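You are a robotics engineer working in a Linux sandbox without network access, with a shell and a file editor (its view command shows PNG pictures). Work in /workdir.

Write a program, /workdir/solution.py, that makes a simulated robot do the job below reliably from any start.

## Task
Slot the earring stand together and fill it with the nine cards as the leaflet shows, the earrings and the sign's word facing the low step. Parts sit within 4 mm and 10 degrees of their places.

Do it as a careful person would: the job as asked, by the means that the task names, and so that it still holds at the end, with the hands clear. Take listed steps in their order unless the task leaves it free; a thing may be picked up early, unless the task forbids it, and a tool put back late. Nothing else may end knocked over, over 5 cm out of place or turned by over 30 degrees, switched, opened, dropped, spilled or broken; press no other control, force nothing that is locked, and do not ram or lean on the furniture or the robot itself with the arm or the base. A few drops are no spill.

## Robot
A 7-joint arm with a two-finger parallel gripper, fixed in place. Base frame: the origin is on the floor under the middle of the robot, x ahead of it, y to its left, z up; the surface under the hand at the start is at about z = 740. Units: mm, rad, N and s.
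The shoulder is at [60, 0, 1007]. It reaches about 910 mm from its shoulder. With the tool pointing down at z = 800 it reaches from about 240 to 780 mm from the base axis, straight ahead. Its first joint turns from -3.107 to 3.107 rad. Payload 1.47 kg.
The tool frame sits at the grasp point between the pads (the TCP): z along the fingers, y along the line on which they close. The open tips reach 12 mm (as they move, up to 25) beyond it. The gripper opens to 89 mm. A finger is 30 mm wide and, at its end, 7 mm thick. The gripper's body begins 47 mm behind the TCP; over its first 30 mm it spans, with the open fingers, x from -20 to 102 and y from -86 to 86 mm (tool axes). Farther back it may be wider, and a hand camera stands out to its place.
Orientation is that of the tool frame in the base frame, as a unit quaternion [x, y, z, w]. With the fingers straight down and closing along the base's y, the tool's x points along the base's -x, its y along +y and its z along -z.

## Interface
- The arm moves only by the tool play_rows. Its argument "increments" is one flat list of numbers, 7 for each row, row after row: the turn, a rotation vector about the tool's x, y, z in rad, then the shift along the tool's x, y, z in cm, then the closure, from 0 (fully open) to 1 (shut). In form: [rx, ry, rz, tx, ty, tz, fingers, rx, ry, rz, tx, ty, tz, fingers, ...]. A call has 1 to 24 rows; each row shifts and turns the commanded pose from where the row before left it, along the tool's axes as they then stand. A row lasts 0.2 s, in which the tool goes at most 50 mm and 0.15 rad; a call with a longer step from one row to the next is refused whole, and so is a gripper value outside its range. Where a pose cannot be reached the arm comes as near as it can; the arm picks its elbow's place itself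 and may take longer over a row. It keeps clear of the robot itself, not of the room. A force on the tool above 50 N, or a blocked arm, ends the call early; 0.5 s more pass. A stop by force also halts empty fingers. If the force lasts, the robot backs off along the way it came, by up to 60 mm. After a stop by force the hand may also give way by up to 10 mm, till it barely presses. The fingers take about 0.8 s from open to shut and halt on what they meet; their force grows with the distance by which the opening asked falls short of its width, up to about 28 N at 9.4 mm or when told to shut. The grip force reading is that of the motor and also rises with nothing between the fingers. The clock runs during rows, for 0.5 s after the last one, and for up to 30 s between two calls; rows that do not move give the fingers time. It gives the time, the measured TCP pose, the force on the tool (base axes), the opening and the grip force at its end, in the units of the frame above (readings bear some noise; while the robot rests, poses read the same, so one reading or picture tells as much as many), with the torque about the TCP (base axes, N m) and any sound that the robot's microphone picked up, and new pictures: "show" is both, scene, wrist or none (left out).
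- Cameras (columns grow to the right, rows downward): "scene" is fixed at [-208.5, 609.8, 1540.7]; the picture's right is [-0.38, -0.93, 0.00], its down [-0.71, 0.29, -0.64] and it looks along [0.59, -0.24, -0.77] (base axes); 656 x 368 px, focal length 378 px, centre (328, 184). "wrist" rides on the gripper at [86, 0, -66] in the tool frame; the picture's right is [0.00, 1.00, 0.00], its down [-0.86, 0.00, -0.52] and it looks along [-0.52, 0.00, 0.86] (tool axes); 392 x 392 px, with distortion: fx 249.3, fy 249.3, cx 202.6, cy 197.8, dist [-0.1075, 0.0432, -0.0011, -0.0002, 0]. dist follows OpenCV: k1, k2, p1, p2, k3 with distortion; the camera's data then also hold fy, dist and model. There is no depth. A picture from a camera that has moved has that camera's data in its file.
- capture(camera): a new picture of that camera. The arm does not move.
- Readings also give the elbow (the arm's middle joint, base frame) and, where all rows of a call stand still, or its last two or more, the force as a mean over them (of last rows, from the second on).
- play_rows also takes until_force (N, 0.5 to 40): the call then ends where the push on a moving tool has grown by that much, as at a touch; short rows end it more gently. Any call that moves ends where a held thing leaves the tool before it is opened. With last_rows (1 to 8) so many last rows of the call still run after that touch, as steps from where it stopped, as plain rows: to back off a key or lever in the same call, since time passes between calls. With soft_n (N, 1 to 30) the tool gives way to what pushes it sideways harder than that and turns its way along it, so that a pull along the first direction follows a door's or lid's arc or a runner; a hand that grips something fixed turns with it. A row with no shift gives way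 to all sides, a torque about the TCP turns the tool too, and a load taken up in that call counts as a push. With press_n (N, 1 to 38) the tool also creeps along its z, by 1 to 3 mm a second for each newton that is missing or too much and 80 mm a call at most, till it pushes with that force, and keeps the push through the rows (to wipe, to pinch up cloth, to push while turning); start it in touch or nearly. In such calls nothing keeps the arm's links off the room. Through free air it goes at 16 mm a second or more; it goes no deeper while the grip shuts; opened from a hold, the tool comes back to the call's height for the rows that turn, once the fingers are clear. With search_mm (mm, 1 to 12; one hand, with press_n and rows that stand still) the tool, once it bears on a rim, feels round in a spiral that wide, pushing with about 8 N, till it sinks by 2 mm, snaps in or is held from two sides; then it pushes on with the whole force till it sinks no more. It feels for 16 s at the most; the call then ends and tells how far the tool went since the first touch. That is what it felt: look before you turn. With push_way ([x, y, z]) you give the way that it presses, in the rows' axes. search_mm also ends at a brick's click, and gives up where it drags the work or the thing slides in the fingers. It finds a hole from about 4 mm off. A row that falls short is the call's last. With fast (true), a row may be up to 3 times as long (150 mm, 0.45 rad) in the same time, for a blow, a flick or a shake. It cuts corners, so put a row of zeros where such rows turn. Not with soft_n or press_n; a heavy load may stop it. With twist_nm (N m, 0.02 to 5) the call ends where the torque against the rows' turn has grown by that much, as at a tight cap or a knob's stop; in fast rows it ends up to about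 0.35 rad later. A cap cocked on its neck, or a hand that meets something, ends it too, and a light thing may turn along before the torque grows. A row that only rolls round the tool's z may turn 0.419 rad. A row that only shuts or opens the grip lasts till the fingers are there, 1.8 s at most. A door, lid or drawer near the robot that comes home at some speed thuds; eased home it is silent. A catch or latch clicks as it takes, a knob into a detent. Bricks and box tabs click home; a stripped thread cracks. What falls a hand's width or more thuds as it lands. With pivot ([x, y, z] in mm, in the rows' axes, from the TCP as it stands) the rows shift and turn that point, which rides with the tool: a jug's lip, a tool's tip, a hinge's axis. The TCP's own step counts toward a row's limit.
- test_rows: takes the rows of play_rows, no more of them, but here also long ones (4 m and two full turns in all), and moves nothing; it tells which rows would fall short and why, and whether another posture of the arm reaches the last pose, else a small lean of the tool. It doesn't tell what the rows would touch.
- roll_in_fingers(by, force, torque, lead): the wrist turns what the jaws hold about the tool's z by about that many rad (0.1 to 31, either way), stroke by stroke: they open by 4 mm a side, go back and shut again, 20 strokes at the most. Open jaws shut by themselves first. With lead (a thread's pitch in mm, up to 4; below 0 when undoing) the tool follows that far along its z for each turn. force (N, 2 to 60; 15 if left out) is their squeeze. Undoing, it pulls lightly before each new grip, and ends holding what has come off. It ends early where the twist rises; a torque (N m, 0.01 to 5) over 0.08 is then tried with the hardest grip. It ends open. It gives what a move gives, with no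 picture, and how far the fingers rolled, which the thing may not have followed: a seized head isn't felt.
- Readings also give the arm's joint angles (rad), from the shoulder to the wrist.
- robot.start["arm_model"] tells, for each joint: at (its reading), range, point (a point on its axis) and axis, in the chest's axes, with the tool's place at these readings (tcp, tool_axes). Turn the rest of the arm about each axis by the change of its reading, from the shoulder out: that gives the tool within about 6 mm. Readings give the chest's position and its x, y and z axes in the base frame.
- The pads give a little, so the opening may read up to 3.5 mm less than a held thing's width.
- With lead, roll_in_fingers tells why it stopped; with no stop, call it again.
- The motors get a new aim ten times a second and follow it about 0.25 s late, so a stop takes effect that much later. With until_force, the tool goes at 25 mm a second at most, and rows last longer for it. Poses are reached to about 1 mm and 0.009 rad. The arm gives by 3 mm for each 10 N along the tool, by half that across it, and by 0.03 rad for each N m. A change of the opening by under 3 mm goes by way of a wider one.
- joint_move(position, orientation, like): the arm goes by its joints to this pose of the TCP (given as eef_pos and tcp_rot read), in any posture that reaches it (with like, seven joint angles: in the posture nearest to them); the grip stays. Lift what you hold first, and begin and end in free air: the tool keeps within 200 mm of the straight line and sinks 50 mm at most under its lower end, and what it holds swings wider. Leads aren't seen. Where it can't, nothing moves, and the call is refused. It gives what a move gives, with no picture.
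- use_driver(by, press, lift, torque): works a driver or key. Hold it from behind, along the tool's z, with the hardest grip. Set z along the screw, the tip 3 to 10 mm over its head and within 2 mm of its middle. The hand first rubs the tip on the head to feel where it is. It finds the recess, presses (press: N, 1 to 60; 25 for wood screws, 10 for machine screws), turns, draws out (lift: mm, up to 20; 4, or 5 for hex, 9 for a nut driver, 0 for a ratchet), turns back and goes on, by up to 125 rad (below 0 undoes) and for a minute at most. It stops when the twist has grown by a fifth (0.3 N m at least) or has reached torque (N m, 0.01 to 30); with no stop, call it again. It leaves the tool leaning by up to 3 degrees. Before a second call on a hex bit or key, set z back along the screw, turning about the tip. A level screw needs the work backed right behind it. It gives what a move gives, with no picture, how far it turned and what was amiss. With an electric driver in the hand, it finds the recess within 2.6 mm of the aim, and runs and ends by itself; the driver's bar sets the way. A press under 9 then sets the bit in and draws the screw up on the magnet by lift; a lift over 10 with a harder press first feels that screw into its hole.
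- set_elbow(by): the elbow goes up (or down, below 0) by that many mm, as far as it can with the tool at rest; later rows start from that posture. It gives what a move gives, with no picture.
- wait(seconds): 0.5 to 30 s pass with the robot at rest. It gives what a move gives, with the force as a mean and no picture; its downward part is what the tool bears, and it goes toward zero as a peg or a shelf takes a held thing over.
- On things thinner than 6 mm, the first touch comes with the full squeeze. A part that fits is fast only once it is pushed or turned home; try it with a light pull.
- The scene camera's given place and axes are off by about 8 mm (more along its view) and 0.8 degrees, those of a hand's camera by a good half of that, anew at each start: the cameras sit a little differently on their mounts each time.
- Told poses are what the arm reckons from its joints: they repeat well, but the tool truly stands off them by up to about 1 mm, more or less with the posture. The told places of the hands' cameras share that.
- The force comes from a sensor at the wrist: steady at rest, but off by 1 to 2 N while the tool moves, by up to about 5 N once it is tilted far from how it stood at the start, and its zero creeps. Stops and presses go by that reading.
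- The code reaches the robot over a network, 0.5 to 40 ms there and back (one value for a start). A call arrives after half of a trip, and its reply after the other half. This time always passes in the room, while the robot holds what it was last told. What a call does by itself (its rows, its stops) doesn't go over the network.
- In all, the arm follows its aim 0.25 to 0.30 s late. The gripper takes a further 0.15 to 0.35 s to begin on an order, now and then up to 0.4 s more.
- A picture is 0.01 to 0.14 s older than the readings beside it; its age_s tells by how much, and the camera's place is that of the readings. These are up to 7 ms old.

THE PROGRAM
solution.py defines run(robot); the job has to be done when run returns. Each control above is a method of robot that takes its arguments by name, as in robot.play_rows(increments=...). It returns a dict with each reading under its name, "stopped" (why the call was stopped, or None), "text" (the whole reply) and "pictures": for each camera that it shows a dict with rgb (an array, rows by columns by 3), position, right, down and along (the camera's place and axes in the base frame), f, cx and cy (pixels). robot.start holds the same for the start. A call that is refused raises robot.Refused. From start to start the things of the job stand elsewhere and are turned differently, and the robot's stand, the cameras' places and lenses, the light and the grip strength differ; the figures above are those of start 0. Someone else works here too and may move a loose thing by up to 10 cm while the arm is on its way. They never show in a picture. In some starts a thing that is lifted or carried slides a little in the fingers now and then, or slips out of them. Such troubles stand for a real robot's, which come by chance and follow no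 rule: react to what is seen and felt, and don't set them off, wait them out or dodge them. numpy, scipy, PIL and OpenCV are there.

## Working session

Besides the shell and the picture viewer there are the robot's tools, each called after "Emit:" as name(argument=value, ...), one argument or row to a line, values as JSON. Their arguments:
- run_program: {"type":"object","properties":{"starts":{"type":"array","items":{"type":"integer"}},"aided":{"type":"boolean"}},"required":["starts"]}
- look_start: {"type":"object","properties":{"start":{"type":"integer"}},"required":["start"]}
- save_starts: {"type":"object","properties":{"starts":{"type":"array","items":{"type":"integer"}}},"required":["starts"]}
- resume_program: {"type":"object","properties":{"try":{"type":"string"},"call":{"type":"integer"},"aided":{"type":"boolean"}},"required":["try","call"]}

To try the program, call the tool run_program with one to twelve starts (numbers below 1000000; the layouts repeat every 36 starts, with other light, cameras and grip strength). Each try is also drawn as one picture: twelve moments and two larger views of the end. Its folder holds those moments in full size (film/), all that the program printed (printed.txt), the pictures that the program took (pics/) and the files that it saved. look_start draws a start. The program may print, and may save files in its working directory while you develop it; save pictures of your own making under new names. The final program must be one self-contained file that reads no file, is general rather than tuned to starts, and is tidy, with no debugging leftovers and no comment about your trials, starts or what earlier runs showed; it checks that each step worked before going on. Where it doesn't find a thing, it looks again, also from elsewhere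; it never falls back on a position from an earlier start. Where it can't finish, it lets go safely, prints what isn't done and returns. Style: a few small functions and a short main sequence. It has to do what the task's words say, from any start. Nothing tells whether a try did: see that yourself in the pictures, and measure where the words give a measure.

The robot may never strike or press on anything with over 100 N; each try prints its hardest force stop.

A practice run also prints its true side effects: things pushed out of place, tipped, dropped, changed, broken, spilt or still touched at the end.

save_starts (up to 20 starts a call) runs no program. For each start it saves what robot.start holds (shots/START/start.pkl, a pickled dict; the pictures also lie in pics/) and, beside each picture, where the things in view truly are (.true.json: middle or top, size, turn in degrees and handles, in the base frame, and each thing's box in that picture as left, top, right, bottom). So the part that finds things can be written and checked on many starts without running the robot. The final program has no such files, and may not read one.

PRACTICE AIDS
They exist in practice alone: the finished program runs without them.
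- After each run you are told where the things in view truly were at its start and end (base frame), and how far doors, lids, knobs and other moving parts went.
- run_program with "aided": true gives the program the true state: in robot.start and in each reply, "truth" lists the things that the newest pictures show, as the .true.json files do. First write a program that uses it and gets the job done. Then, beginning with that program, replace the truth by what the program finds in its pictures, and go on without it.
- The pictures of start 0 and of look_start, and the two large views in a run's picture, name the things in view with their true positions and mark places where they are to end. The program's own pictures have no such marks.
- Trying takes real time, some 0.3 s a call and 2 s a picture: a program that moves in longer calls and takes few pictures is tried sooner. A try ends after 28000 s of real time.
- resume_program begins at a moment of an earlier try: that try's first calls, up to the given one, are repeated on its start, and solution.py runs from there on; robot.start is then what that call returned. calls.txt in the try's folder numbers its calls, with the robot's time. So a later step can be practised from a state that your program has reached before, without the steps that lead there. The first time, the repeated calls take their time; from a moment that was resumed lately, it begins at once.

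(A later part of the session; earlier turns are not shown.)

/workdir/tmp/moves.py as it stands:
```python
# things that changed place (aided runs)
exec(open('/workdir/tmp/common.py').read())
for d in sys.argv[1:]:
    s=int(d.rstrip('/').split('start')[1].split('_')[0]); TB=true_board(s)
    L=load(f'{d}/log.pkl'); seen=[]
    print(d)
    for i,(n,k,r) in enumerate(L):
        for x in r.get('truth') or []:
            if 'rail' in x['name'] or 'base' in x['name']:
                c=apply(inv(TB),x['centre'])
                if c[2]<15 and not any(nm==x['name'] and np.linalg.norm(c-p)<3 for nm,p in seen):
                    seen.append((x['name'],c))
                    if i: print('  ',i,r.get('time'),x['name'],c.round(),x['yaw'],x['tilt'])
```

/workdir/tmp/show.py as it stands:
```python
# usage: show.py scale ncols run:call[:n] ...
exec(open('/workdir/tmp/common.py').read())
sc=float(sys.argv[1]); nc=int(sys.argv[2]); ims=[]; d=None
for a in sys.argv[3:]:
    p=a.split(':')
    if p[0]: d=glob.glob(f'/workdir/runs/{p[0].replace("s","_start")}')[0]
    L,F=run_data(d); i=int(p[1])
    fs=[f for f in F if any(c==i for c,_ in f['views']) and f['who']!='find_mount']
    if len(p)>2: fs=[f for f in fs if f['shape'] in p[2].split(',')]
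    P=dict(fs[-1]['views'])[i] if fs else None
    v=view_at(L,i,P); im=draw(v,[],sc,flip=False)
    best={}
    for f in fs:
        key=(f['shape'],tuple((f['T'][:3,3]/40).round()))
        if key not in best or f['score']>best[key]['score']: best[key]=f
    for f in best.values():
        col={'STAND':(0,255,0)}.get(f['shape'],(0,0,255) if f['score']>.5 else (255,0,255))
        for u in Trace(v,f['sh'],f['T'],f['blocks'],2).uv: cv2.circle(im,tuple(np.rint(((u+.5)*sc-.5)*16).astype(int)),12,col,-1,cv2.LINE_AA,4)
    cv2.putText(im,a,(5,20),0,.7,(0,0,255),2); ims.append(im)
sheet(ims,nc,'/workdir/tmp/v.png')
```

Emit:
run_program(
  starts=[1,14,24,20,9,17,31,6],
  aided=true,
)

```text
start 1: the program ran to its end; ended at 518 s after 260 calls; force stops 0; side effects: none; picture: runs/012_start1/film.png
truly, at the start (base frame, mm): stepped side middle [610.0, 405.0, 847.0], turned -45.0 degrees; stepped side middle [674.0, 342.0, 847.0], turned -45.0 degrees; slotted rail middle [491.0, 223.0, 761.0], turned -45.0 degrees; red disc earring card middle [183.0, 615.0, 786.0], turned -45.0 degrees; teal disc earring card middle [266.0, 610.0, 786.0], turned -45.0 degrees; yellow disc earring card middle [101.0, 620.0, 786.0], turned -45.0 degrees; slotted rail middle [712.0, 261.0, 749.0], turned -135.0 degrees; teal drop earring card middle [178.0, 697.0, 786.0], turned -45.0 degrees; yellow drop earring card middle [188.0, 532.0, 786.0], turned -45.0 degrees; red drop earring card middle [227.0, 571.0, 786.0], turned -45.0 degrees; slotted rail middle [568.0, 299.0, 761.0], turned -45.0 degrees; yellow bar earring card middle [144.0, 576.0, 786.0], turned -45.0 degrees; red bar earring card middle [139.0, 658.0, 786.0], turned -45.0 degrees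; teal bar earring card middle [222.0, 653.0, 786.0], turned -45.0 degrees; earrings sign middle [308.0, 725.0, 773.0], turned -45.0 degrees
truly, at the end (base frame, mm): stepped side middle [371.0, 570.0, 851.0], turned -45.0 degrees; stepped side middle [492.0, 449.0, 851.0], turned -45.0 degrees; slotted rail middle [426.0, 503.0, 829.0], turned -45.0 degrees; red disc earring card middle [351.0, 507.0, 823.0], turned -45.0 degrees; teal disc earring card middle [390.0, 468.0, 823.0], turned -45.0 degrees; yellow disc earring card middle [428.0, 430.0, 823.0], turned -45.0 degrees; slotted rail middle [456.0, 535.0, 863.0], turned -45.0 degrees; teal drop earring card middle [383.0, 536.0, 857.0], turned -45.0 degrees; yellow drop earring card middle [421.0, 499.0, 857.0], turned -45.0 degrees; red drop earring card middle [459.0, 460.0, 857.0], turned -45.0 degrees; slotted rail middle [394.0, 473.0, 795.0], turned -45.0 degrees; yellow bar earring card middle [414.0, 568.0, 891.0], turned -45.0 degrees; red bar earring card middle [452.0, 530.0, 891.0], turned -45.0 degrees; teal bar earring card middle [490.0, 492.0, 891.0], turned -45.0 degrees; earrings sign middle [477.0, 555.0, 941.0], turned -45.0 degrees; earring stand base middle [431.0, 509.0, 761.0], turned -45.0 degrees
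The stand is complete.

start 14: the program ran to its end; ended at 438 s after 230 calls; force stops 0; side effects: none; picture: runs/012_start14/film.png
truly, at the start (base frame, mm): stepped side middle [575.0, 441.0, 847.0], turned -45.0 degrees; stepped side middle [639.0, 377.0, 847.0], turned -45.0 degrees; slotted rail middle [456.0, 258.0, 761.0], turned -45.0 degrees; red disc earring card middle [148.0, 650.0, 786.0], turned -45.0 degrees; teal disc earring card middle [231.0, 645.0, 786.0], turned -45.0 degrees; yellow disc earring card middle [65.0, 655.0, 786.0], turned -45.0 degrees; slotted rail middle [513.0, 284.0, 761.0], turned 138.0 degrees; teal drop earring card middle [143.0, 733.0, 786.0], turned -45.0 degrees; yellow drop earring card middle [153.0, 567.0, 786.0], turned -45.0 degrees; red drop earring card middle [192.0, 606.0, 786.0], turned -45.0 degrees; slotted rail middle [532.0, 334.0, 761.0], turned -45.0 degrees; yellow bar earring card middle [109.0, 611.0, 786.0], turned -45.0 degrees; red bar earring card middle [104.0, 694.0, 786.0], turned -45.0 degrees; teal bar earring card middle [187.0, 689.0, 786.0], turned -45.0 degrees; earrings sign middle [272.0, 760.0, 773.0], turned -45.0 degrees; earring stand board middle [378.0, 527.0, 753.0], turned -45.0 degrees
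truly, at the end (base frame, mm): stepped side middle [334.0, 604.0, 851.0], turned -45.0 degrees; stepped side middle [455.0, 484.0, 851.0], turned -45.0 degrees; slotted rail middle [389.0, 538.0, 829.0], turned -45.0 degrees; red disc earring card middle [316.0, 540.0, 823.0], turned -45.0 degrees; teal disc earring card middle [354.0, 502.0, 823.0], turned -45.0 degrees; yellow disc earring card middle [392.0, 464.0, 823.0], turned -45.0 degrees; slotted rail middle [419.0, 569.0, 863.0], turned 135.0 degrees; teal drop earring card middle [346.0, 571.0, 857.0], turned -45.0 degrees; yellow drop earring card middle [384.0, 533.0, 857.0], turned -45.0 degrees; red drop earring card middle [423.0, 495.0, 857.0], turned -45.0 degrees; slotted rail middle [358.0, 506.0, 795.0], turned -45.0 degrees; yellow bar earring card middle [378.0, 604.0, 892.0], turned -45.0 degrees; red bar earring card middle [415.0, 564.0, 891.0], turned -45.0 degrees; teal bar earring card middle [454.0, 526.0, 891.0], turned -45.0 degrees; earrings sign middle [440.0, 589.0, 941.0], turned -45.0 degrees; earring stand base middle [394.0, 544.0, 761.0], turned -45.0 degrees
The stand is complete.

start 24: the program ran to its end; ended at 352 s after 156 calls; force stops 0; side effects: none; picture: runs/012_start24/film.png
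truly, at the start (base frame, mm): stepped side middle [610.0, 334.0, 847.0], turned -45.0 degrees; stepped side middle [674.0, 271.0, 847.0], turned -45.0 degrees; slotted rail middle [477.0, 114.0, 749.0], turned 134.0 degrees; red disc earring card middle [183.0, 544.0, 786.0], turned -45.0 degrees; teal disc earring card middle [266.0, 539.0, 786.0], turned -45.0 degrees; yellow disc earring card middle [101.0, 549.0, 786.0], turned -45.0 degrees; slotted rail middle [549.0, 356.0, 761.0], turned 50.0 degrees; teal drop earring card middle [178.0, 626.0, 786.0], turned -45.0 degrees; yellow drop earring card middle [188.0, 461.0, 786.0], turned -45.0 degrees; red drop earring card middle [227.0, 500.0, 786.0], turned -45.0 degrees; slotted rail middle [733.0, 198.0, 754.0], turned -127.0 degrees; yellow bar earring card middle [144.0, 505.0, 786.0], turned -45.0 degrees; red bar earring card middle [139.0, 588.0, 786.0], turned -45.0 degrees; teal bar earring card middle [222.0, 583.0, 786.0], turned -45.0 degrees; earrings sign middle [308.0, 654.0, 773.0], turned -45.0 degrees; earring stand base middle [431.0, 438.0, 761.0], turned -45.0 degrees
truly, at the end (base frame, mm): stepped side middle [372.0, 499.0, 851.0], turned -45.0 degrees; stepped side middle [492.0, 379.0, 851.0], turned -45.0 degrees; slotted rail middle [425.0, 433.0, 829.0], turned 135.0 degrees; red disc earring card middle [183.0, 543.0, 785.0], turned -45.0 degrees; teal disc earring card middle [265.0, 538.0, 785.0], turned -45.0 degrees; yellow disc earring card middle [100.0, 548.0, 785.0], turned -45.0 degrees; slotted rail middle [395.0, 401.0, 795.0], turned -45.0 degrees; teal drop earring card middle [177.0, 626.0, 785.0], turned -45.0 degrees; yellow drop earring card middle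 [187.0, 460.0, 785.0], turned -45.0 degrees; red drop earring card middle [226.0, 499.0, 785.0], turned -45.0 degrees; slotted rail middle [733.0, 198.0, 754.0], turned -127.0 degrees; yellow bar earring card middle [143.0, 504.0, 785.0], turned -45.0 degrees; red bar earring card middle [138.0, 587.0, 785.0], turned -45.0 degrees; teal bar earring card middle [221.0, 582.0, 785.0], turned -45.0 degrees; earrings sign middle [308.0, 654.0, 773.0], turned -45.0 degrees; earring stand base middle [431.0, 438.0, 761.0], turned -45.0 degrees
top rail: the arm was stopped on its way
top rail: the arm was stopped on its way
top rail: the arm was stopped on its way
top rail: the arm was stopped on its way
Not done: top rail, yellow disc, teal disc, red disc, red drop, yellow drop, teal drop, teal bar, red bar, yellow bar, sign

start 20: the program ran to its end; ended at 451 s after 245 calls; force stops 0; side effects: none; picture: runs/012_start20/film.png
truly, at the start (base frame, mm): stepped side middle [504.0, 441.0, 847.0], turned -45.0 degrees; stepped side middle [568.0, 377.0, 847.0], turned -45.0 degrees; slotted rail middle [265.0, 321.0, 749.0], turned -48.0 degrees; red disc earring card middle [77.0, 650.0, 786.0], turned -45.0 degrees; teal disc earring card middle [160.0, 645.0, 786.0], turned -45.0 degrees; yellow disc earring card middle [-5.0, 655.0, 786.0], turned -45.0 degrees; slotted rail middle [424.0, 296.0, 761.0], turned -45.0 degrees; teal drop earring card middle [72.0, 733.0, 786.0], turned -45.0 degrees; yellow drop earring card middle [82.0, 567.0, 786.0], turned -45.0 degrees; red drop earring card middle [121.0, 606.0, 786.0], turned -45.0 degrees; slotted rail middle [641.0, 346.0, 760.0], turned 69.0 degrees; yellow bar earring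 card middle [38.0, 611.0, 786.0], turned -45.0 degrees; red bar earring card middle [33.0, 694.0, 786.0], turned -45.0 degrees; teal bar earring card middle [116.0, 689.0, 786.0], turned -45.0 degrees; earrings sign middle [202.0, 760.0, 773.0], turned -45.0 degrees; earring stand base middle [325.0, 544.0, 761.0], turned -45.0 degrees
truly, at the end (base frame, mm): stepped side middle [265.0, 605.0, 851.0], turned -45.0 degrees; stepped side middle [385.0, 484.0, 851.0], turned -45.0 degrees; slotted rail middle [350.0, 569.0, 863.0], turned -45.0 degrees; red disc earring card middle [246.0, 541.0, 823.0], turned -45.0 degrees; teal disc earring card middle [284.0, 502.0, 823.0], turned -45.0 degrees; yellow disc earring card middle [322.0, 464.0, 823.0], turned -45.0 degrees; slotted rail middle [319.0, 538.0, 829.0], turned -45.0 degrees; teal drop earring card middle [71.0, 732.0, 785.0], turned -45.0 degrees; yellow drop earring card middle [81.0, 566.0, 785.0], turned -45.0 degrees; red drop earring card middle [194.0, 594.0, 773.0], turned -109.0 degrees; slotted rail middle [288.0, 507.0, 795.0], turned 135.0 degrees; yellow bar earring card middle [37.0, 610.0, 785.0], turned -45.0 degrees; red bar earring card middle [32.0, 693.0, 785.0], turned -45.0 degrees; teal bar earring card middle [115.0, 688.0, 785.0], turned -45.0 degrees; earrings sign middle [202.0, 760.0, 773.0], turned -45.0 degrees; earring stand base middle [325.0, 544.0, 761.0], turned -45.0 degrees
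red drop: the arm was stopped on its way
it was not found
Not done: red drop, yellow drop, teal drop, teal bar, red bar, yellow bar, sign

start 9: the program ran to its end; ended at 454 s after 234 calls; force stops 0; side effects: none; picture: runs/012_start9/film.png
truly, at the start (base frame, mm): stepped side middle [610.0, 405.0, 847.0], turned -45.0 degrees; stepped side middle [674.0, 342.0, 847.0], turned -45.0 degrees; slotted rail middle [491.0, 223.0, 761.0], turned -45.0 degrees; red disc earring card middle [183.0, 615.0, 786.0], turned -45.0 degrees; teal disc earring card middle [266.0, 610.0, 786.0], turned -45.0 degrees; slotted rail middle [595.0, 205.0, 761.0], turned 131.0 degrees; teal drop earring card middle [178.0, 697.0, 786.0], turned -45.0 degrees; yellow drop earring card middle [188.0, 532.0, 786.0], turned -45.0 degrees; red drop earring card middle [227.0, 571.0, 786.0], turned -45.0 degrees; slotted rail middle [680.0, 392.0, 761.0], turned 43.0 degrees; yellow bar earring card middle [144.0, 576.0, 786.0], turned -45.0 degrees; red bar earring card middle [139.0, 658.0, 786.0], turned -45.0 degrees; teal bar earring card middle [222.0, 653.0, 786.0], turned -45.0 degrees; earrings sign middle [308.0, 725.0, 773.0], turned -45.0 degrees
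truly, at the end (base frame, mm): stepped side middle [372.0, 570.0, 851.0], turned -45.0 degrees; stepped side middle [492.0, 449.0, 851.0], turned -45.0 degrees; slotted rail middle [425.0, 503.0, 829.0], turned -45.0 degrees; red disc earring card middle [352.0, 505.0, 823.0], turned -45.0 degrees; teal disc earring card middle [391.0, 467.0, 823.0], turned -45.0 degrees; yellow disc earring card middle [428.0, 430.0, 823.0], turned -45.0 degrees; slotted rail middle [395.0, 472.0, 795.0], turned 135.0 degrees; teal drop earring card middle [382.0, 537.0, 857.0], turned -45.0 degrees; yellow drop earring card middle [421.0, 498.0, 857.0], turned -45.0 degrees; red drop earring card middle [459.0, 461.0, 857.0], turned -45.0 degrees; slotted rail middle [457.0, 534.0, 863.0], turned 135.0 degrees; yellow bar earring card middle [414.0, 568.0, 891.0], turned -45.0 degrees; red bar earring card middle [452.0, 530.0, 891.0], turned -45.0 degrees; teal bar earring card middle [491.0, 492.0, 891.0], turned -45.0 degrees; earrings sign middle [476.0, 555.0, 941.0], turned -45.0 degrees; earring stand base middle [431.0, 509.0, 761.0], turned -45.0 degrees
The stand is complete.

start 17: the program ran to its end; ended at 414 s after 202 calls; force stops 0; side effects: none; picture: runs/012_start17/film.png
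truly, at the start (base frame, mm): stepped side middle [540.0, 334.0, 847.0], turned -45.0 degrees; stepped side middle [603.0, 271.0, 847.0], turned -45.0 degrees; slotted rail middle [496.0, 475.0, 761.0], turned -55.0 degrees; red disc earring card middle [113.0, 544.0, 786.0], turned -45.0 degrees; teal disc earring card middle [195.0, 539.0, 786.0], turned -45.0 degrees; yellow disc earring card middle [30.0, 549.0, 786.0], turned -45.0 degrees; slotted rail middle [503.0, 148.0, 761.0], turned -45.0 degrees; teal drop earring card middle [107.0, 626.0, 786.0], turned -45.0 degrees; yellow drop earring card middle [117.0, 461.0, 786.0], turned -45.0 degrees; red drop earring card middle [156.0, 500.0, 786.0], turned -45.0 degrees; slotted rail middle [698.0, 288.0, 761.0], turned 53.0 degrees; yellow bar earring card middle [74.0, 505.0, 786.0], turned -45.0 degrees; red bar earring card middle [69.0, 588.0, 786.0], turned -45.0 degrees; teal bar earring card middle [151.0, 583.0, 786.0], turned -45.0 degrees; earrings sign middle [237.0, 654.0, 773.0], turned -45.0 degrees; earring stand board middle [343.0, 421.0, 753.0], turned -45.0 degrees
truly, at the end (base frame, mm): stepped side middle [301.0, 499.0, 851.0], turned -45.0 degrees; stepped side middle [421.0, 379.0, 851.0], turned -45.0 degrees; slotted rail middle [386.0, 463.0, 863.0], turned -45.0 degrees; red disc earring card middle [282.0, 435.0, 823.0], turned -45.0 degrees; teal disc earring card middle [320.0, 397.0, 823.0], turned -45.0 degrees; yellow disc earring card middle [358.0, 358.0, 823.0], turned -45.0 degrees; slotted rail middle [324.0, 401.0, 795.0], turned -45.0 degrees; teal drop earring card middle [106.0, 626.0, 785.0], turned -45.0 degrees; yellow drop earring card middle [94.0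, 436.0, 751.0], turned -45.0 degrees; red drop earring card middle [389.0, 389.0, 857.0], turned -45.0 degrees; slotted rail middle [355.0, 432.0, 829.0], turned 135.0 degrees; yellow bar earring card middle [73.0, 504.0, 785.0], turned -45.0 degrees; red bar earring card middle [68.0, 587.0, 785.0], turned -45.0 degrees; teal bar earring card middle [150.0, 582.0, 785.0], turned -45.0 degrees; earrings sign middle [237.0, 654.0, 773.0], turned -45.0 degrees; earring stand base middle [361.0, 438.0, 761.0], turned -45.0 degrees
middle rail: it is not where it was expected
yellow drop: the arm was stopped on its way
it was not found
Not done: yellow drop, teal drop, teal bar, red bar, yellow bar, sign

start 31: the program ran to its end; ended at 525 s after 261 calls; force stops 0; side effects: none; picture: runs/012_start31/film.png
truly, at the start (base frame, mm): stepped side middle [575.0, 370.0, 847.0], turned -45.0 degrees; stepped side middle [639.0, 306.0, 847.0], turned -45.0 degrees; slotted rail middle [476.0, 105.0, 752.0], turned 142.0 degrees; red disc earring card middle [148.0, 579.0, 786.0], turned -45.0 degrees; teal disc earring card middle [231.0, 574.0, 786.0], turned -45.0 degrees; yellow disc earring card middle [65.0, 584.0, 786.0], turned -45.0 degrees; slotted rail middle [494.0, 226.0, 761.0], turned -45.0 degrees; teal drop earring card middle [143.0, 662.0, 786.0], turned -45.0 degrees; yellow drop earring card middle [153.0, 496.0, 786.0], turned -45.0 degrees; red drop earring card middle [192.0, 535.0, 786.0], turned -45.0 degrees; slotted rail middle [532.0, 264.0, 761.0], turned -45.0 degrees; yellow bar earring card middle [109.0, 540.0, 786.0], turned -45.0 degrees; red bar earring card middle [104.0, 623.0, 786.0], turned -45.0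 degrees; teal bar earring card middle [187.0, 618.0, 786.0], turned -45.0 degrees; earrings sign middle [272.0, 689.0, 773.0], turned -45.0 degrees; earring stand base middle [396.0, 474.0, 761.0], turned -45.0 degrees
truly, at the end (base frame, mm): stepped side middle [336.0, 534.0, 851.0], turned -45.0 degrees; stepped side middle [456.0, 414.0, 851.0], turned -45.0 degrees; slotted rail middle [421.0, 499.0, 863.0], turned -45.0 degrees; red disc earring card middle [317.0, 470.0, 823.0], turned -45.0 degrees; teal disc earring card middle [355.0, 432.0, 823.0], turned -45.0 degrees; yellow disc earring card middle [393.0, 395.0, 823.0], turned -45.0 degrees; slotted rail middle [390.0, 468.0, 829.0], turned -45.0 degrees; teal drop earring card middle [347.0, 502.0, 857.0], turned -45.0 degrees; yellow drop earring card middle [385.0, 464.0, 857.0], turned -45.0 degrees; red drop earring card middle [423.0, 426.0, 857.0], turned -45.0 degrees; slotted rail middle [359.0, 437.0, 795.0], turned -45.0 degrees; yellow bar earring card middle [378.0, 533.0, 891.0], turned -45.0 degrees; red bar earring card middle [417.0, 495.0, 891.0], turned -45.0 degrees; teal bar earring card middle [455.0, 457.0, 891.0], turned -45.0 degrees; earrings sign middle [442.0, 519.0, 941.0], turned -45.0 degrees; earring stand base middle [396.0, 474.0, 761.0], turned -45.0 degrees
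The stand is complete.

start 6: the program ran to its end; ended at 698 s after 394 calls; force stops 0; side effects: none; picture: runs/012_start6/film.png
truly, at the start (base frame, mm): stepped side middle [575.0, 370.0, 847.0], turned -45.0 degrees; stepped side middle [639.0, 306.0, 847.0], turned -45.0 degrees; slotted rail middle [434.0, 154.0, 749.0], turned 134.0 degrees; red disc earring card middle [148.0, 579.0, 786.0], turned -45.0 degrees; teal disc earring card middle [231.0, 574.0, 786.0], turned -45.0 degrees; yellow disc earring card middle [65.0, 584.0, 786.0], turned -45.0 degrees; slotted rail middle [519.0, 189.0, 761.0], turned 138.0 degrees; teal drop earring card middle [143.0, 662.0, 786.0], turned -45.0 degrees; yellow drop earring card middle [153.0, 496.0, 786.0], turned -45.0 degrees; red drop earring card middle [192.0, 535.0, 786.0], turned -45.0 degrees; slotted rail middle [596.0, 334.0, 761.0], turned 40.0 degrees; yellow bar earring card middle [109.0, 540.0, 786.0], turned -45.0 degrees; red bar earring card middle [104.0, 623.0, 786.0], turned -45.0 degrees; teal bar earring card middle [187.0, 618.0, 786.0], turned -45.0 degrees; earrings sign middle [272.0, 689.0, 773.0], turned -45.0 degrees
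truly, at the end (base frame, mm): stepped side middle [337.0, 534.0, 851.0], turned -45.0 degrees; stepped side middle [456.0, 414.0, 851.0], turned -45.0 degrees; slotted rail middle [421.0, 499.0, 863.0], turned 135.0 degrees; red disc earring card middle [317.0, 470.0, 823.0], turned -45.0 degrees; teal disc earring card middle [355.0, 433.0, 823.0], turned -45.0 degrees; yellow disc earring card middle [393.0, 394.0, 823.0], turned -45.0 degrees; slotted rail middle [359.0, 437.0, 795.0], turned 135.0 degrees; teal drop earring card middle [348.0, 501.0, 857.0], turned -45.0 degrees; yellow drop earring card middle [386.0, 463.0, 857.0], turned -45.0 degrees; red drop earring card middle [424.0, 425.0, 857.0], turned -45.0 degrees; slotted rail middle [390.0, 468.0, 829.0], turned 135.0 degrees; yellow bar earring card middle [108.0, 540.0, 785.0], turned -45.0 degrees; red bar earring card middle [103.0, 622.0, 785.0], turned -45.0 degrees; teal bar earring card middle [186.0, 617.0, 785.0], turned -45.0 degrees; earrings sign middle [272.0, 690.0, 773.0], turned -45.0 degrees; earring stand board middle [378.0, 456.0, 753.0], turned -45.0 degrees
teal bar: it did not go in
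teal bar: it did not go in
teal bar: it did not go in
teal bar: it is not where it was expected
Not done: teal bar, red bar, yellow bar, sign
```

```bash
cd /workdir && for s in 24 20 17; do echo == $s; grep -B4 TROUBLE runs/012_start$s/notes.txt | cut -c1-220 | head -16; done; echo == 6; grep -n "teal bar" runs/012_start6/notes.txt | head -12 | cut -c1-150; python tmp/moves.py runs/012_* | grep -v base
```

```text
== 24
119   fit see_stand STAND 0.64 [ 0.1 -0.3 -0.2  0.1  0.  -0. ]
119 check middle rail 0.66 [-0.3  0.1  0.5 -0.2 -0.2  0. ]
125 inspect 0.61 [ 0.1  0.  -0.6  2.8  0.   0.1] 0
127    # play_rows 279.4 ['out of reach, approached as far as the arm can: row 20 (row 20: the arm is stretched; short by 2.0 mm and 0.10']
127 TROUBLE the arm was stopped on its way
134 inspect 0.62 [-0.1 -0.2  0.1  0.2 -0.   0. ] 0
136    # play_rows 302.4 ['out of reach, approached as far as the arm can: row 20 (row 20: the arm is stretched; short by 1.0 mm and 0.08']
136 TROUBLE the arm was stopped on its way
143 inspect 0.61 [ 0.1  0.3  0.1 -0.3 -0.  -0. ] 0
145    # play_rows 325.1 ['out of reach, approached as far as the arm can: row 20 (row 20: the arm is stretched; short by 2.0 mm and 0.10']
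145 TROUBLE the arm was stopped on its way
152 inspect 0.62 [-0.  -0.2  0.1  0.1  0.   0.1] 0
154    # play_rows 348.0 ['out of reach, approached as far as the arm can: row 20 (row 20: the arm is stretched; short by 1.0 mm and 0.10']
154 TROUBLE the arm was stopped on its way
== 20
221 check red disc 0.75 [0.3 0.6 1.  9.  0.  0. ]
223   fit pick CARD 0.48 [-0.3 -0.1  0.   2.  -0.  -0.4]
226 gripped red drop 2.1 [0.2 0.  0. ] 24.1 0.04
228    # play_rows 423.6 ['heard: thud', 'stopped in row 12: the held thing left the tool; the commanded pose is now the measured one']
228 TROUBLE the arm was stopped on its way
== 17
71 inserted low rail (0, 0) 0.4 [-0.1 -0.1  0.6]
74   fit see_stand STAND 0.71 [ 0.3 -0.1 -0.2  0.1  0.  -0. ]
74 check low rail 0.65 [ 0.4  0.2  0.3 -0.1 -0.1  0.1]
76   fit pick RAIL 0.45 [ 5.1 -1.9 -0.6  0.  -0.2 -3.1]
76 TROUBLE it is not where it was expected
--
178 check red drop 0.8 [0.4 0.5 1.3 8.6 0.1 0.1]
180   fit pick CARD 0.52 [-0.1  0.6 -0.   1.7 -0.  -0.3]
183 gripped yellow drop 2.1 [0.9 0.  0.5] 24.4 0.04
185    # play_rows 383.9 ['stopped in row 9: the held thing left the tool; the commanded pose is now the measured one']
185 TROUBLE the arm was stopped on its way
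== 6
125:209 gripped teal bar 2.0 [-0.3 -0.6  0.6] 24.4 0.04
126:213   held truth teal bar [ 0.4 -0.5 -1.5] 0 0.1
131:216 inserted teal bar (0, 0) 5.0 [0.1 0.2 0.6]
132:219   held truth teal bar [ 2.3 -0.6 -5.1] 2 0.3
137:222 inserted teal bar (0, 0) 5.0 [0.3 0.  1. ]
138:225   held truth teal bar [ 2.9 -0.5 -4.9] 2 0.4
143:228 inserted teal bar (2.5, 0) 13.0 [ 0.3 -0.2  1. ]
144:231   held truth teal bar [ 2.3 -1.  -4.9] 1 0.4
149:234 inserted teal bar (-2.5, 0) 4.8 [ 0.4 -0.2  1.1]
150:237   held truth teal bar [ 2.9 -1.  -5.1] 1 0.5
155:240 inserted teal bar (0, 1.5) 11.4 [ 0.1 -0.3  0.4]
156:243   held truth teal bar [ 2.2 -1.2 -5.1] 2 0.5
runs/012_start1
   100 208.7 slotted rail [ 245. -126.    9.] -45.0 1
runs/012_start14
runs/012_start17
runs/012_start20
   155 282.8 slotted rail [ 245. -125.    9.] -45.0 0
runs/012_start24
   33 72.3 slotted rail [ 246. -124.    9.] -45.0 0
runs/012_start31
   96 205.3 slotted rail [ 245. -126.   13.] -45.0 27
   97 206.9 slotted rail [ 245. -132.    9.] -45.0 0
runs/012_start6
   75 156.1 slotted rail [237.  44.   9.] 40.0 0
   100 213.2 slotted rail [ 245. -123.   10.] 135.0 1
runs/012_start9
```

```bash
cd /workdir && grep -H "held truth" runs/012_*/notes.txt | awk '$(NF-1)>=2 || $NF>=1.5' | cut -c1-130 | awk '!s[$1 $4 $5]++' | head -40; grep -H "inserted" runs/012_*/notes.txt | grep -v start6/ | awk '{for(i=1;i<=NF;i++) if($i ~ /\)$/) {v=$(i+1)}; if (v>2) print}' | cut -c1-130
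```

```text
runs/012_start20/notes.txt:61   held truth right side [-3.5  2.1  3. ] 2 0.2
runs/012_start20/notes.txt:93   held truth low rail [ 0.2 -0.  -0.5] 5 0.3
runs/012_start20/notes.txt:100   held truth low rail [-0.6  0.  -0.5] 3 0.3
runs/012_start20/notes.txt:108   held truth low rail [-0.4  0.8 -1. ] 3 0.3
runs/012_start20/notes.txt:115   held truth low rail [-0.6 -0.4 -1. ] 5 0.1
runs/012_start20/notes.txt:121   held truth low rail [-0.7  0.4 -1.1] 3 0.3
runs/012_start6/notes.txt:219   held truth teal bar [ 2.3 -0.6 -5.1] 2 0.3
runs/012_start6/notes.txt:225   held truth teal bar [ 2.9 -0.5 -4.9] 2 0.4
runs/012_start6/notes.txt:243   held truth teal bar [ 2.2 -1.2 -5.1] 2 0.5
runs/012_start6/notes.txt:273   held truth teal bar [ 3.2 -0.7 -5. ] 2 0.2
runs/012_start6/notes.txt:279   held truth teal bar [ 3.  -0.9 -5.2] 2 0.2
runs/012_start6/notes.txt:285   held truth teal bar [ 3.5 -0.9 -5.2] 2 0.4
runs/012_start6/notes.txt:297   held truth teal bar [ 3.6 -1.3 -5.9] 2 0.3
runs/012_start6/notes.txt:340   held truth teal bar [ 4.1 -1.  -9.4] 2 0.3
runs/012_start6/notes.txt:346   held truth teal bar [ 4.9 -0.6 -8.9] 2 0.1
runs/012_start6/notes.txt:352   held truth teal bar [ 5.1 -0.4 -9. ] 2 0.1
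runs/012_start6/notes.txt:358   held truth teal bar [ 4.8 -0.9 -9.1] 2 0.3
runs/012_start6/notes.txt:364   held truth teal bar [ 5.5 -1.  -8.6] 2 0.1
runs/012_start6/notes.txt:370   held truth teal bar [ 4.9 -1.4 -8.9] 2 0.0
runs/012_start17/notes.txt:66 inserted low rail (0, 0) 3.7 [-0.3 -0.6 -0.7]
runs/012_start20/notes.txt:51 inserted right side (0, 0) 6.5 [1.3 1.2 1. ]
runs/012_start20/notes.txt:58 inserted right side (0, 0) 6.9 [ 0.  -0.1  0.6]
runs/012_start20/notes.txt:90 inserted low rail (0, 0) 7.3 [0.  0.3 1.4]
runs/012_start20/notes.txt:97 inserted low rail (0, 0) 10.2 [-0.1 -0.2  1.4]
runs/012_start20/notes.txt:105 inserted low rail (2.5, 0) 11.4 [-0.4  0.   1.1]
runs/012_start20/notes.txt:112 inserted low rail (-2.5, 0) 8.5 [-0.2  0.   1.3]
runs/012_start20/notes.txt:118 inserted low rail (0, 1.5) 10.8 [-0.5 -0.1  0.7]
runs/012_start31/notes.txt:257 inserted sign (0, 0) 2.6 [ 0.  -0.5  0.9]
```

```bash
cd /workdir && sed -n '/gripped right side/,/check low rail/p' runs/012_start20/notes.txt | grep -v "line_up SIDE" | cut -c1-110; echo; sed -n 125,142p runs/012_start6/notes.txt | cut -c1-110; python tmp/show.py 1.1 3 012s6:213 :219 :340 012s20:61 :87 :93
```

```text
44 gripped right side 6.1 [0.  0.2 0.2] 27.6 0.11
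47   held truth right side [-0.  -0.3 -1.2] 0 0.1
47   fit see_hold SIDE 0.67 [-0.1 -0.8  0.3  0.1 -0.1  1. ]
47   fit see_hold SIDE 0.72 [ 0.1 -0.  -1.9  0.1  0.1  0.2]
47   fit see_stand STAND 0.71 [-0.7 -0.5  0.5  0.   0.  -0. ]
47   fit line_up BASE 0.73 [ 0.1  0.1 -0.1  0.1 -0.  -0. ]
51 inserted right side (0, 0) 6.5 [1.3 1.2 1. ]
54   held truth right side [-1.4  1.9  1.7] 1 0.1
54   fit see_hold SIDE 0.72 [ 0.2 -0.1 -0.1 -0.  -0.1 -0.1]
54   fit see_hold SIDE 0.72 [-0.1 -0.  -0.4  0.  -0.4  0. ]
54   fit see_stand STAND 0.72 [ 0.1 -0.2  0.3  0.   0.   0.1]
54   fit line_up BASE 0.71 [ 0.1  0.1 -0.2  0.1 -0.  -0. ]
58 inserted right side (0, 0) 6.9 [ 0.  -0.1  0.6]
61   held truth right side [-3.5  2.1  3. ] 2 0.2
61   fit see_hold SIDE 0.67 [ 0.5 -0.  -0.6 -0.   0.   0. ]
61   fit see_hold SIDE 0.68 [-0.6 -0.  -1.  -0.  -0.4  0. ]
61   fit see_stand STAND 0.71 [ 0.3 -0.1  0.   0.   0.   0. ]
61   fit line_up BASE 0.71 [ 0.1  0.1 -0.2  0.1 -0.  -0. ]
66 inserted right side (2.5, 0) 0.9 [2.6 2.5 5.8]
69   fit see_stand STAND 0.73 [-0.4 -0.2  0.3  0.1  0.1  0.1]
69 check right side 0.6 [ 0.2 -0.3  0.4 -0.3  1.2 -0.3]
75 inspect 0.69 [ 0.8  0.9 -2.1 -2.   2.6  1.1] 0
78   fit pick RAIL 0.7 [-0.4  0.1  0.5  0.   0.   0. ]
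81 gripped low rail 23.9 [ 0.1  0.  -0.2] 27.7 0.04
85   held truth low rail [-0.  -0.4 -0.7] 0 0.1
85   fit see_hold RAIL 0.57 [ 0.2 -0.1  0.2 -0.   0.  -0.2]
85   fit see_hold RAIL 0.57 [ 0. -0.  0. -0.  0. -0.]
85   fit see_stand STAND 0.58 [ 0.   0.4 -0.2  0.   0.  -0.1]
90 inserted low rail (0, 0) 7.3 [0.  0.3 1.4]
93   held truth low rail [ 0.2 -0.  -0.5] 5 0.3
93   fit see_hold RAIL 0.35 [-0.4 -0.1 -0.   0.  -0.2  0.2]
93   fit see_hold RAIL 0.65 [ 0.3  0.   1.  -0.  -4.3 -0.1]
93   fit see_stand STAND 0.61 [0.3 0.  0.  0.  0.  0. ]
97 inserted low rail (0, 0) 10.2 [-0.1 -0.2  1.4]
100   held truth low rail [-0.6  0.  -0.5] 3 0.3
100   fit see_hold RAIL 0.42 [ 0.3 -0.1  0.3 -0.  -0.2  0.1]
100   fit see_hold RAIL 0.62 [-1.1  0.1 -0.4 -0.  -2.7 -0.2]
100   fit see_stand STAND 0.54 [-0.3  0.  -0.3  0.  -0.   0.1]
105 inserted low rail (2.5, 0) 11.4 [-0.4  0.   1.1]
108   held truth low rail [-0.4  0.8 -1. ] 3 0.3
108   fit see_hold RAIL 0.45 [-0.1  0.3 -0.2 -0.  -0.3  0.2]
108   fit see_hold RAIL 0.61 [ 0.   0.   0.4 -0.  -2.3 -0.1]
108   fit see_stand STAND 0.58 [ 0.2  0.  -0.1  0.   0.   0.2]
112 inserted low rail (-2.5, 0) 8.5 [-0.2  0.   1.3]
115   held truth low rail [-0.6 -0.4 -1. ] 5 0.1
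115   fit see_hold RAIL 0.41 [-0.  -0.6  0.2  0.  -0.2  0.2]
115   fit see_hold RAIL 0.62 [-0.6  0.1 -0.4 -0.  -3.9 -0.3]
115   fit see_stand STAND 0.6 [-0.5 -0.2 -0.1  0.  -0.1 -0.1]
118 inserted low rail (0, 1.5) 10.8 [-0.5 -0.1  0.7]
121   held truth low rail [-0.7  0.4 -1.1] 3 0.3
121   fit see_hold RAIL 0.49 [ 0.4  0.3  0.2 -0.  -0.2  0.1]
121   fit see_hold RAIL 0.64 [-0.5  0.1 -0.2  0.  -2.9 -0.2]
121   fit see_stand STAND 0.59 [ 0.3  0.3  0.   0.1 -0.1 -0. ]
124 inserted low rail (0, -1.5) 0.1 [0.2 0.2 0.4]
127   fit see_stand STAND 0.59 [ 0.  -0.9  1.   0.1 -0.1  0.1]
127 check low rail 0.59 [-0.  -0.4  0.1  0.1  0.2 -0.1]

209 gripped teal bar 2.0 [-0.3 -0.6  0.6] 24.4 0.04
213   held truth teal bar [ 0.4 -0.5 -1.5] 0 0.1
213   fit see_hold CARD 0.43 [-0.1  0.5 -0.1  0.2 -0.  -0. ]
213   fit see_hold CARD 0.48 [-2.3  0.1  3.4 -0.  -1.2 -0. ]
213   fit see_stand STAND 0.63 [ 0.3 -0.2  0.1  0.  -0.  -0.2]
213   fit line_up RAIL 0.53 [-0.2  0.1  0.  -0.  -0.   0. ]
216 inserted teal bar (0, 0) 5.0 [0.1 0.2 0.6]
219   held truth teal bar [ 2.3 -0.6 -5.1] 2 0.3
219   fit see_hold CARD 0.47 [-0.2  0.  -0.1 -0.1  0.  -0. ]
219   fit see_hold CARD 0.49 [-0.6 -0.  -0.5 -0.  -1.1  0. ]
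219   fit see_stand STAND 0.62 [ 0.1 -0.  -0.1  0.1  0.  -0. ]
219   fit line_up RAIL 0.5 [ 0.2 -0.1  0.   0.   0.   0. ]
222 inserted teal bar (0, 0) 5.0 [0.3 0.  1. ]
225   held truth teal bar [ 2.9 -0.5 -4.9] 2 0.4
225   fit see_hold CARD 0.5 [ 0.   0.1  0.  -0.1 -0.  -0. ]
225   fit see_hold CARD 0.5 [-0.1  0.   0.2 -0.  -0.  -0. ]
225   fit see_stand STAND 0.62 [ 0.2  0.   0.   0.1  0.  -0. ]
225   fit line_up RAIL 0.52 [ 0.2 -0.1  0.   0.  -0.  -0. ]Traceback (most recent call last):
  File "/workdir/tmp/show.py", line 11, in <module>
    v=view_at(L,i,P); im=draw(v,[],sc,flip=False)
  File "<string>", line 49, in view_at
KeyError: 'wrist'
```

View /workdir/tmp/v.png

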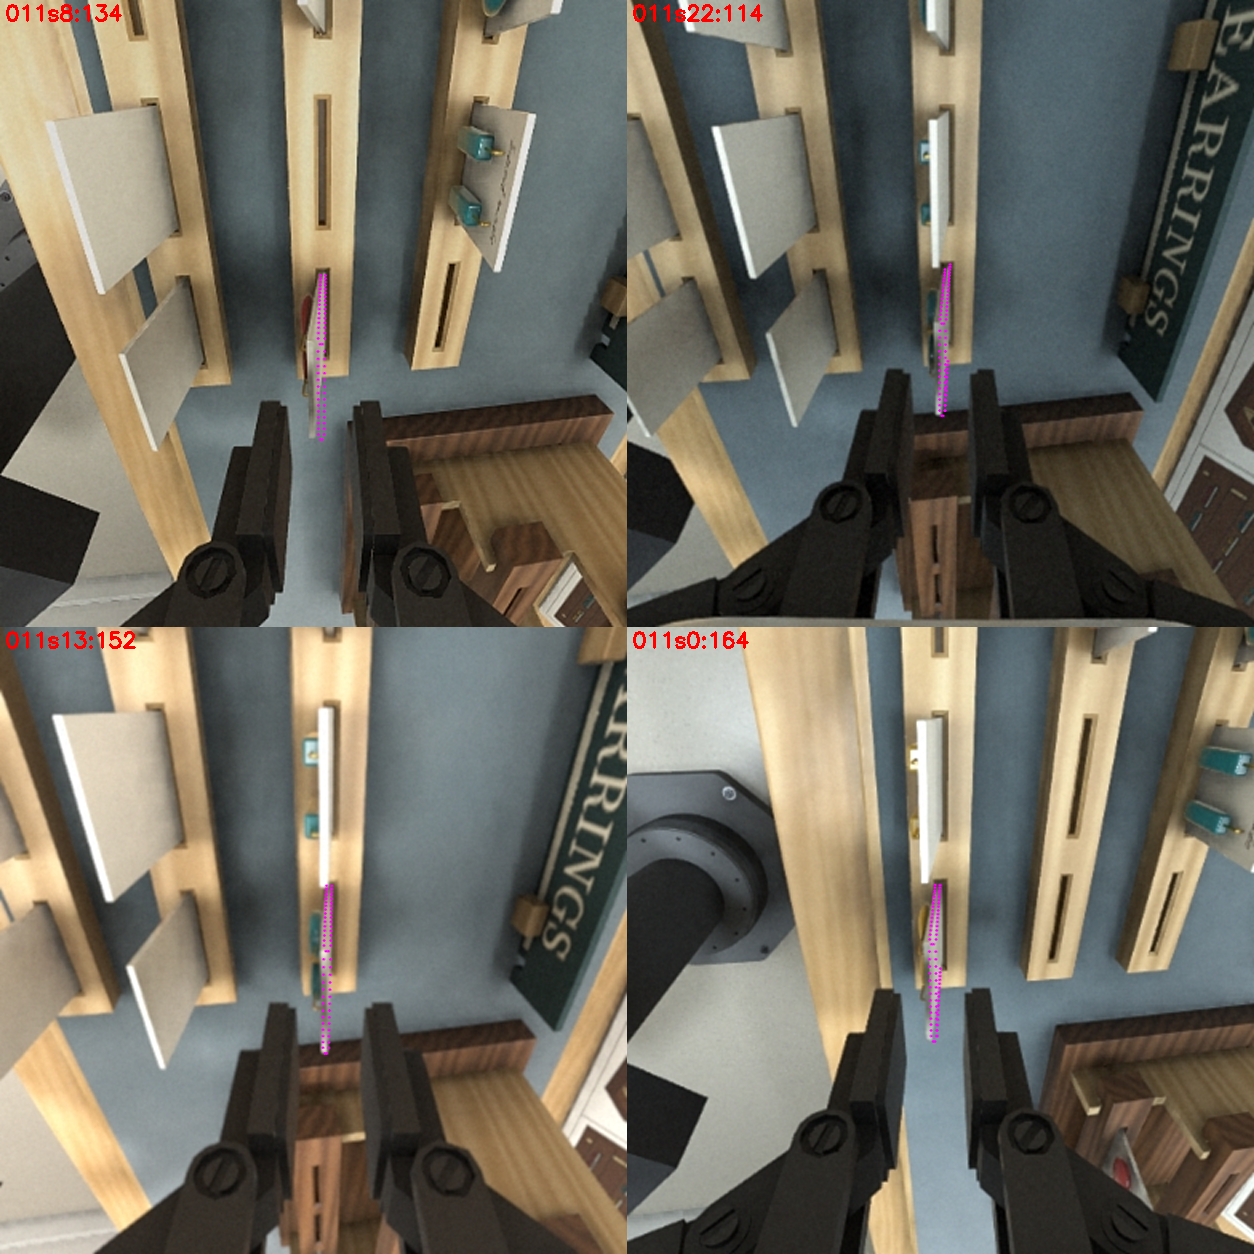

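```bash
cd /workdir && for d in runs/012_*; do echo $d; awk '/gripped/{f=1} /held truth/{if(f){sub(/.*held truth /,""); gsub(/ +/," "); printf "%s | ", $0; f=0}}' $d/notes.txt | sed 's/[a-z]* //g'; echo; done; python tmp/show.py 1.1 3 012s6:213 :219 :340 012s20:47 :85 :93
```

```text
runs/012_start1
[1.2-0.8-1.1]00.1|[0.1-0.7-0.8]00.1|[0.9-0.5-1.7]00.2|[-0.1-0.2-1.5]00.2|[1.10.4-1.5]00.1|[0.4-0.4-0.3]00.1|[0.5-0.5-1.7]00.2|[0.2-0.7-1.8]00.2|[0.5-0.5-1.3]00.2|[0.1-0.2-1.5]00.1|[0.8-0.5-1.]00.1|[1.1-1.-1.]00.1|[0.7-0.7-1.3]00.1|[1.5-0.4-1.]00.1|[2.5-0.4-0.9]00.2|
runs/012_start14
[0.5-1.5-0.8]00.2|[-0.1-1.4-0.4]00.1|[0.30.6-1.3]00.2|[-0.10.6-1.1]00.1|[0.1-0.2-0.8]00.0|[-0.80.-1.5]00.1|[-0.1-0.2-1.3]00.2|[-0.1-0.5-1.4]00.2|[0.6-0.8-1.6]00.3|[-0.3-0.-0.9]00.3|[-0.1-0.2-1.7]00.3|[0.4-0.2-1.6]00.1|[-0.3-0.3-0.8]00.1|[-0.80.4-1.]00.3|[-0.1-0.2-2.3]10.0|
runs/012_start17
[0.6-0.1-0.3]00.1|[1.4-0.1-1.1]00.1|[-0.30.3-1.6]00.2|[-1.90.4-1.1]00.1|[-0.80.3-1.5]10.3|[0.0.7-1.8]00.2|[-0.2-0.1-1.7]00.3|[-0.3-0.3-1.7]00.2|[0.20.1-1.1]00.2|
runs/012_start20
[-0.60.2-0.9]00.1|[-0.-0.3-1.2]00.1|[-0.-0.4-0.7]00.1|[-0.6-0.3-1.6]00.2|[-0.7-0.2-0.3]00.2|[-0.2-0.-1.3]00.1|[-0.40.-1.2]00.1|[-0.10.3-1.3]00.2|
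runs/012_start24
[0.31.-0.7]00.3|[0.80.-0.9]00.2|[-0.90.4-0.5]00.2|[-1.20.5-3.2]00.2|
runs/012_start31
[-0.10.3-0.2]00.2|[-0.20.2-0.8]00.2|[0.40.6-1.2]00.1|[-0.80.3-1.6]00.3|[-0.50.1-1.3]10.2|[0.10.1-1.2]00.1|[0.40.2-0.7]00.1|[-0.10.8-0.9]00.3|[0.-0.1-0.8]00.3|[-0.1-0.2-1.2]00.3|[-0.4-0.1-0.9]00.1|[0.50.1-1.5]00.0|[-0.4-0.2-0.8]00.2|[-0.7-0.-1.2]00.1|[-0.70.2-1.1]00.4|
runs/012_start6
[-1.2-0.4-0.6]00.0|[-1.2-0.1-0.9]00.1|[0.-0.1-1.9]00.3|[1.10.2-1.]00.2|[0.9-0.5-1.3]00.1|[0.-0.4-1.1]00.1|[-0.30.2-1.4]00.1|[0.10.3-1.]00.2|[0.3-0.9-1.7]00.2|[-0.6-0.4-1.5]00.3|[-0.3-0.6-0.6]00.1|[0.4-0.5-1.5]00.1|[3.2-0.7-5.]20.2|[3.1-0.5-6.5]10.2|
runs/012_start9
[0.3-1.30.1]00.2|[0.3-1.10.2]00.1|[-0.4-0.8-1.4]00.3|[0.1-0.8-1.6]00.1|[1.9-0.5-1.7]00.2|[-0.4-0.-0.6]00.1|[0.1-0.2-1.1]00.0|[0.4-0.1-0.9]00.2|[0.3-0.8-0.6]00.2|[0.7-0.8-0.9]00.2|[0.3-0.3-0.8]00.2|[0.2-0.3-0.6]00.2|[0.4-0.1-0.1]00.1|[1.1-0.5-1.4]00.2|[1.1-0.4-0.7]00.2|
```

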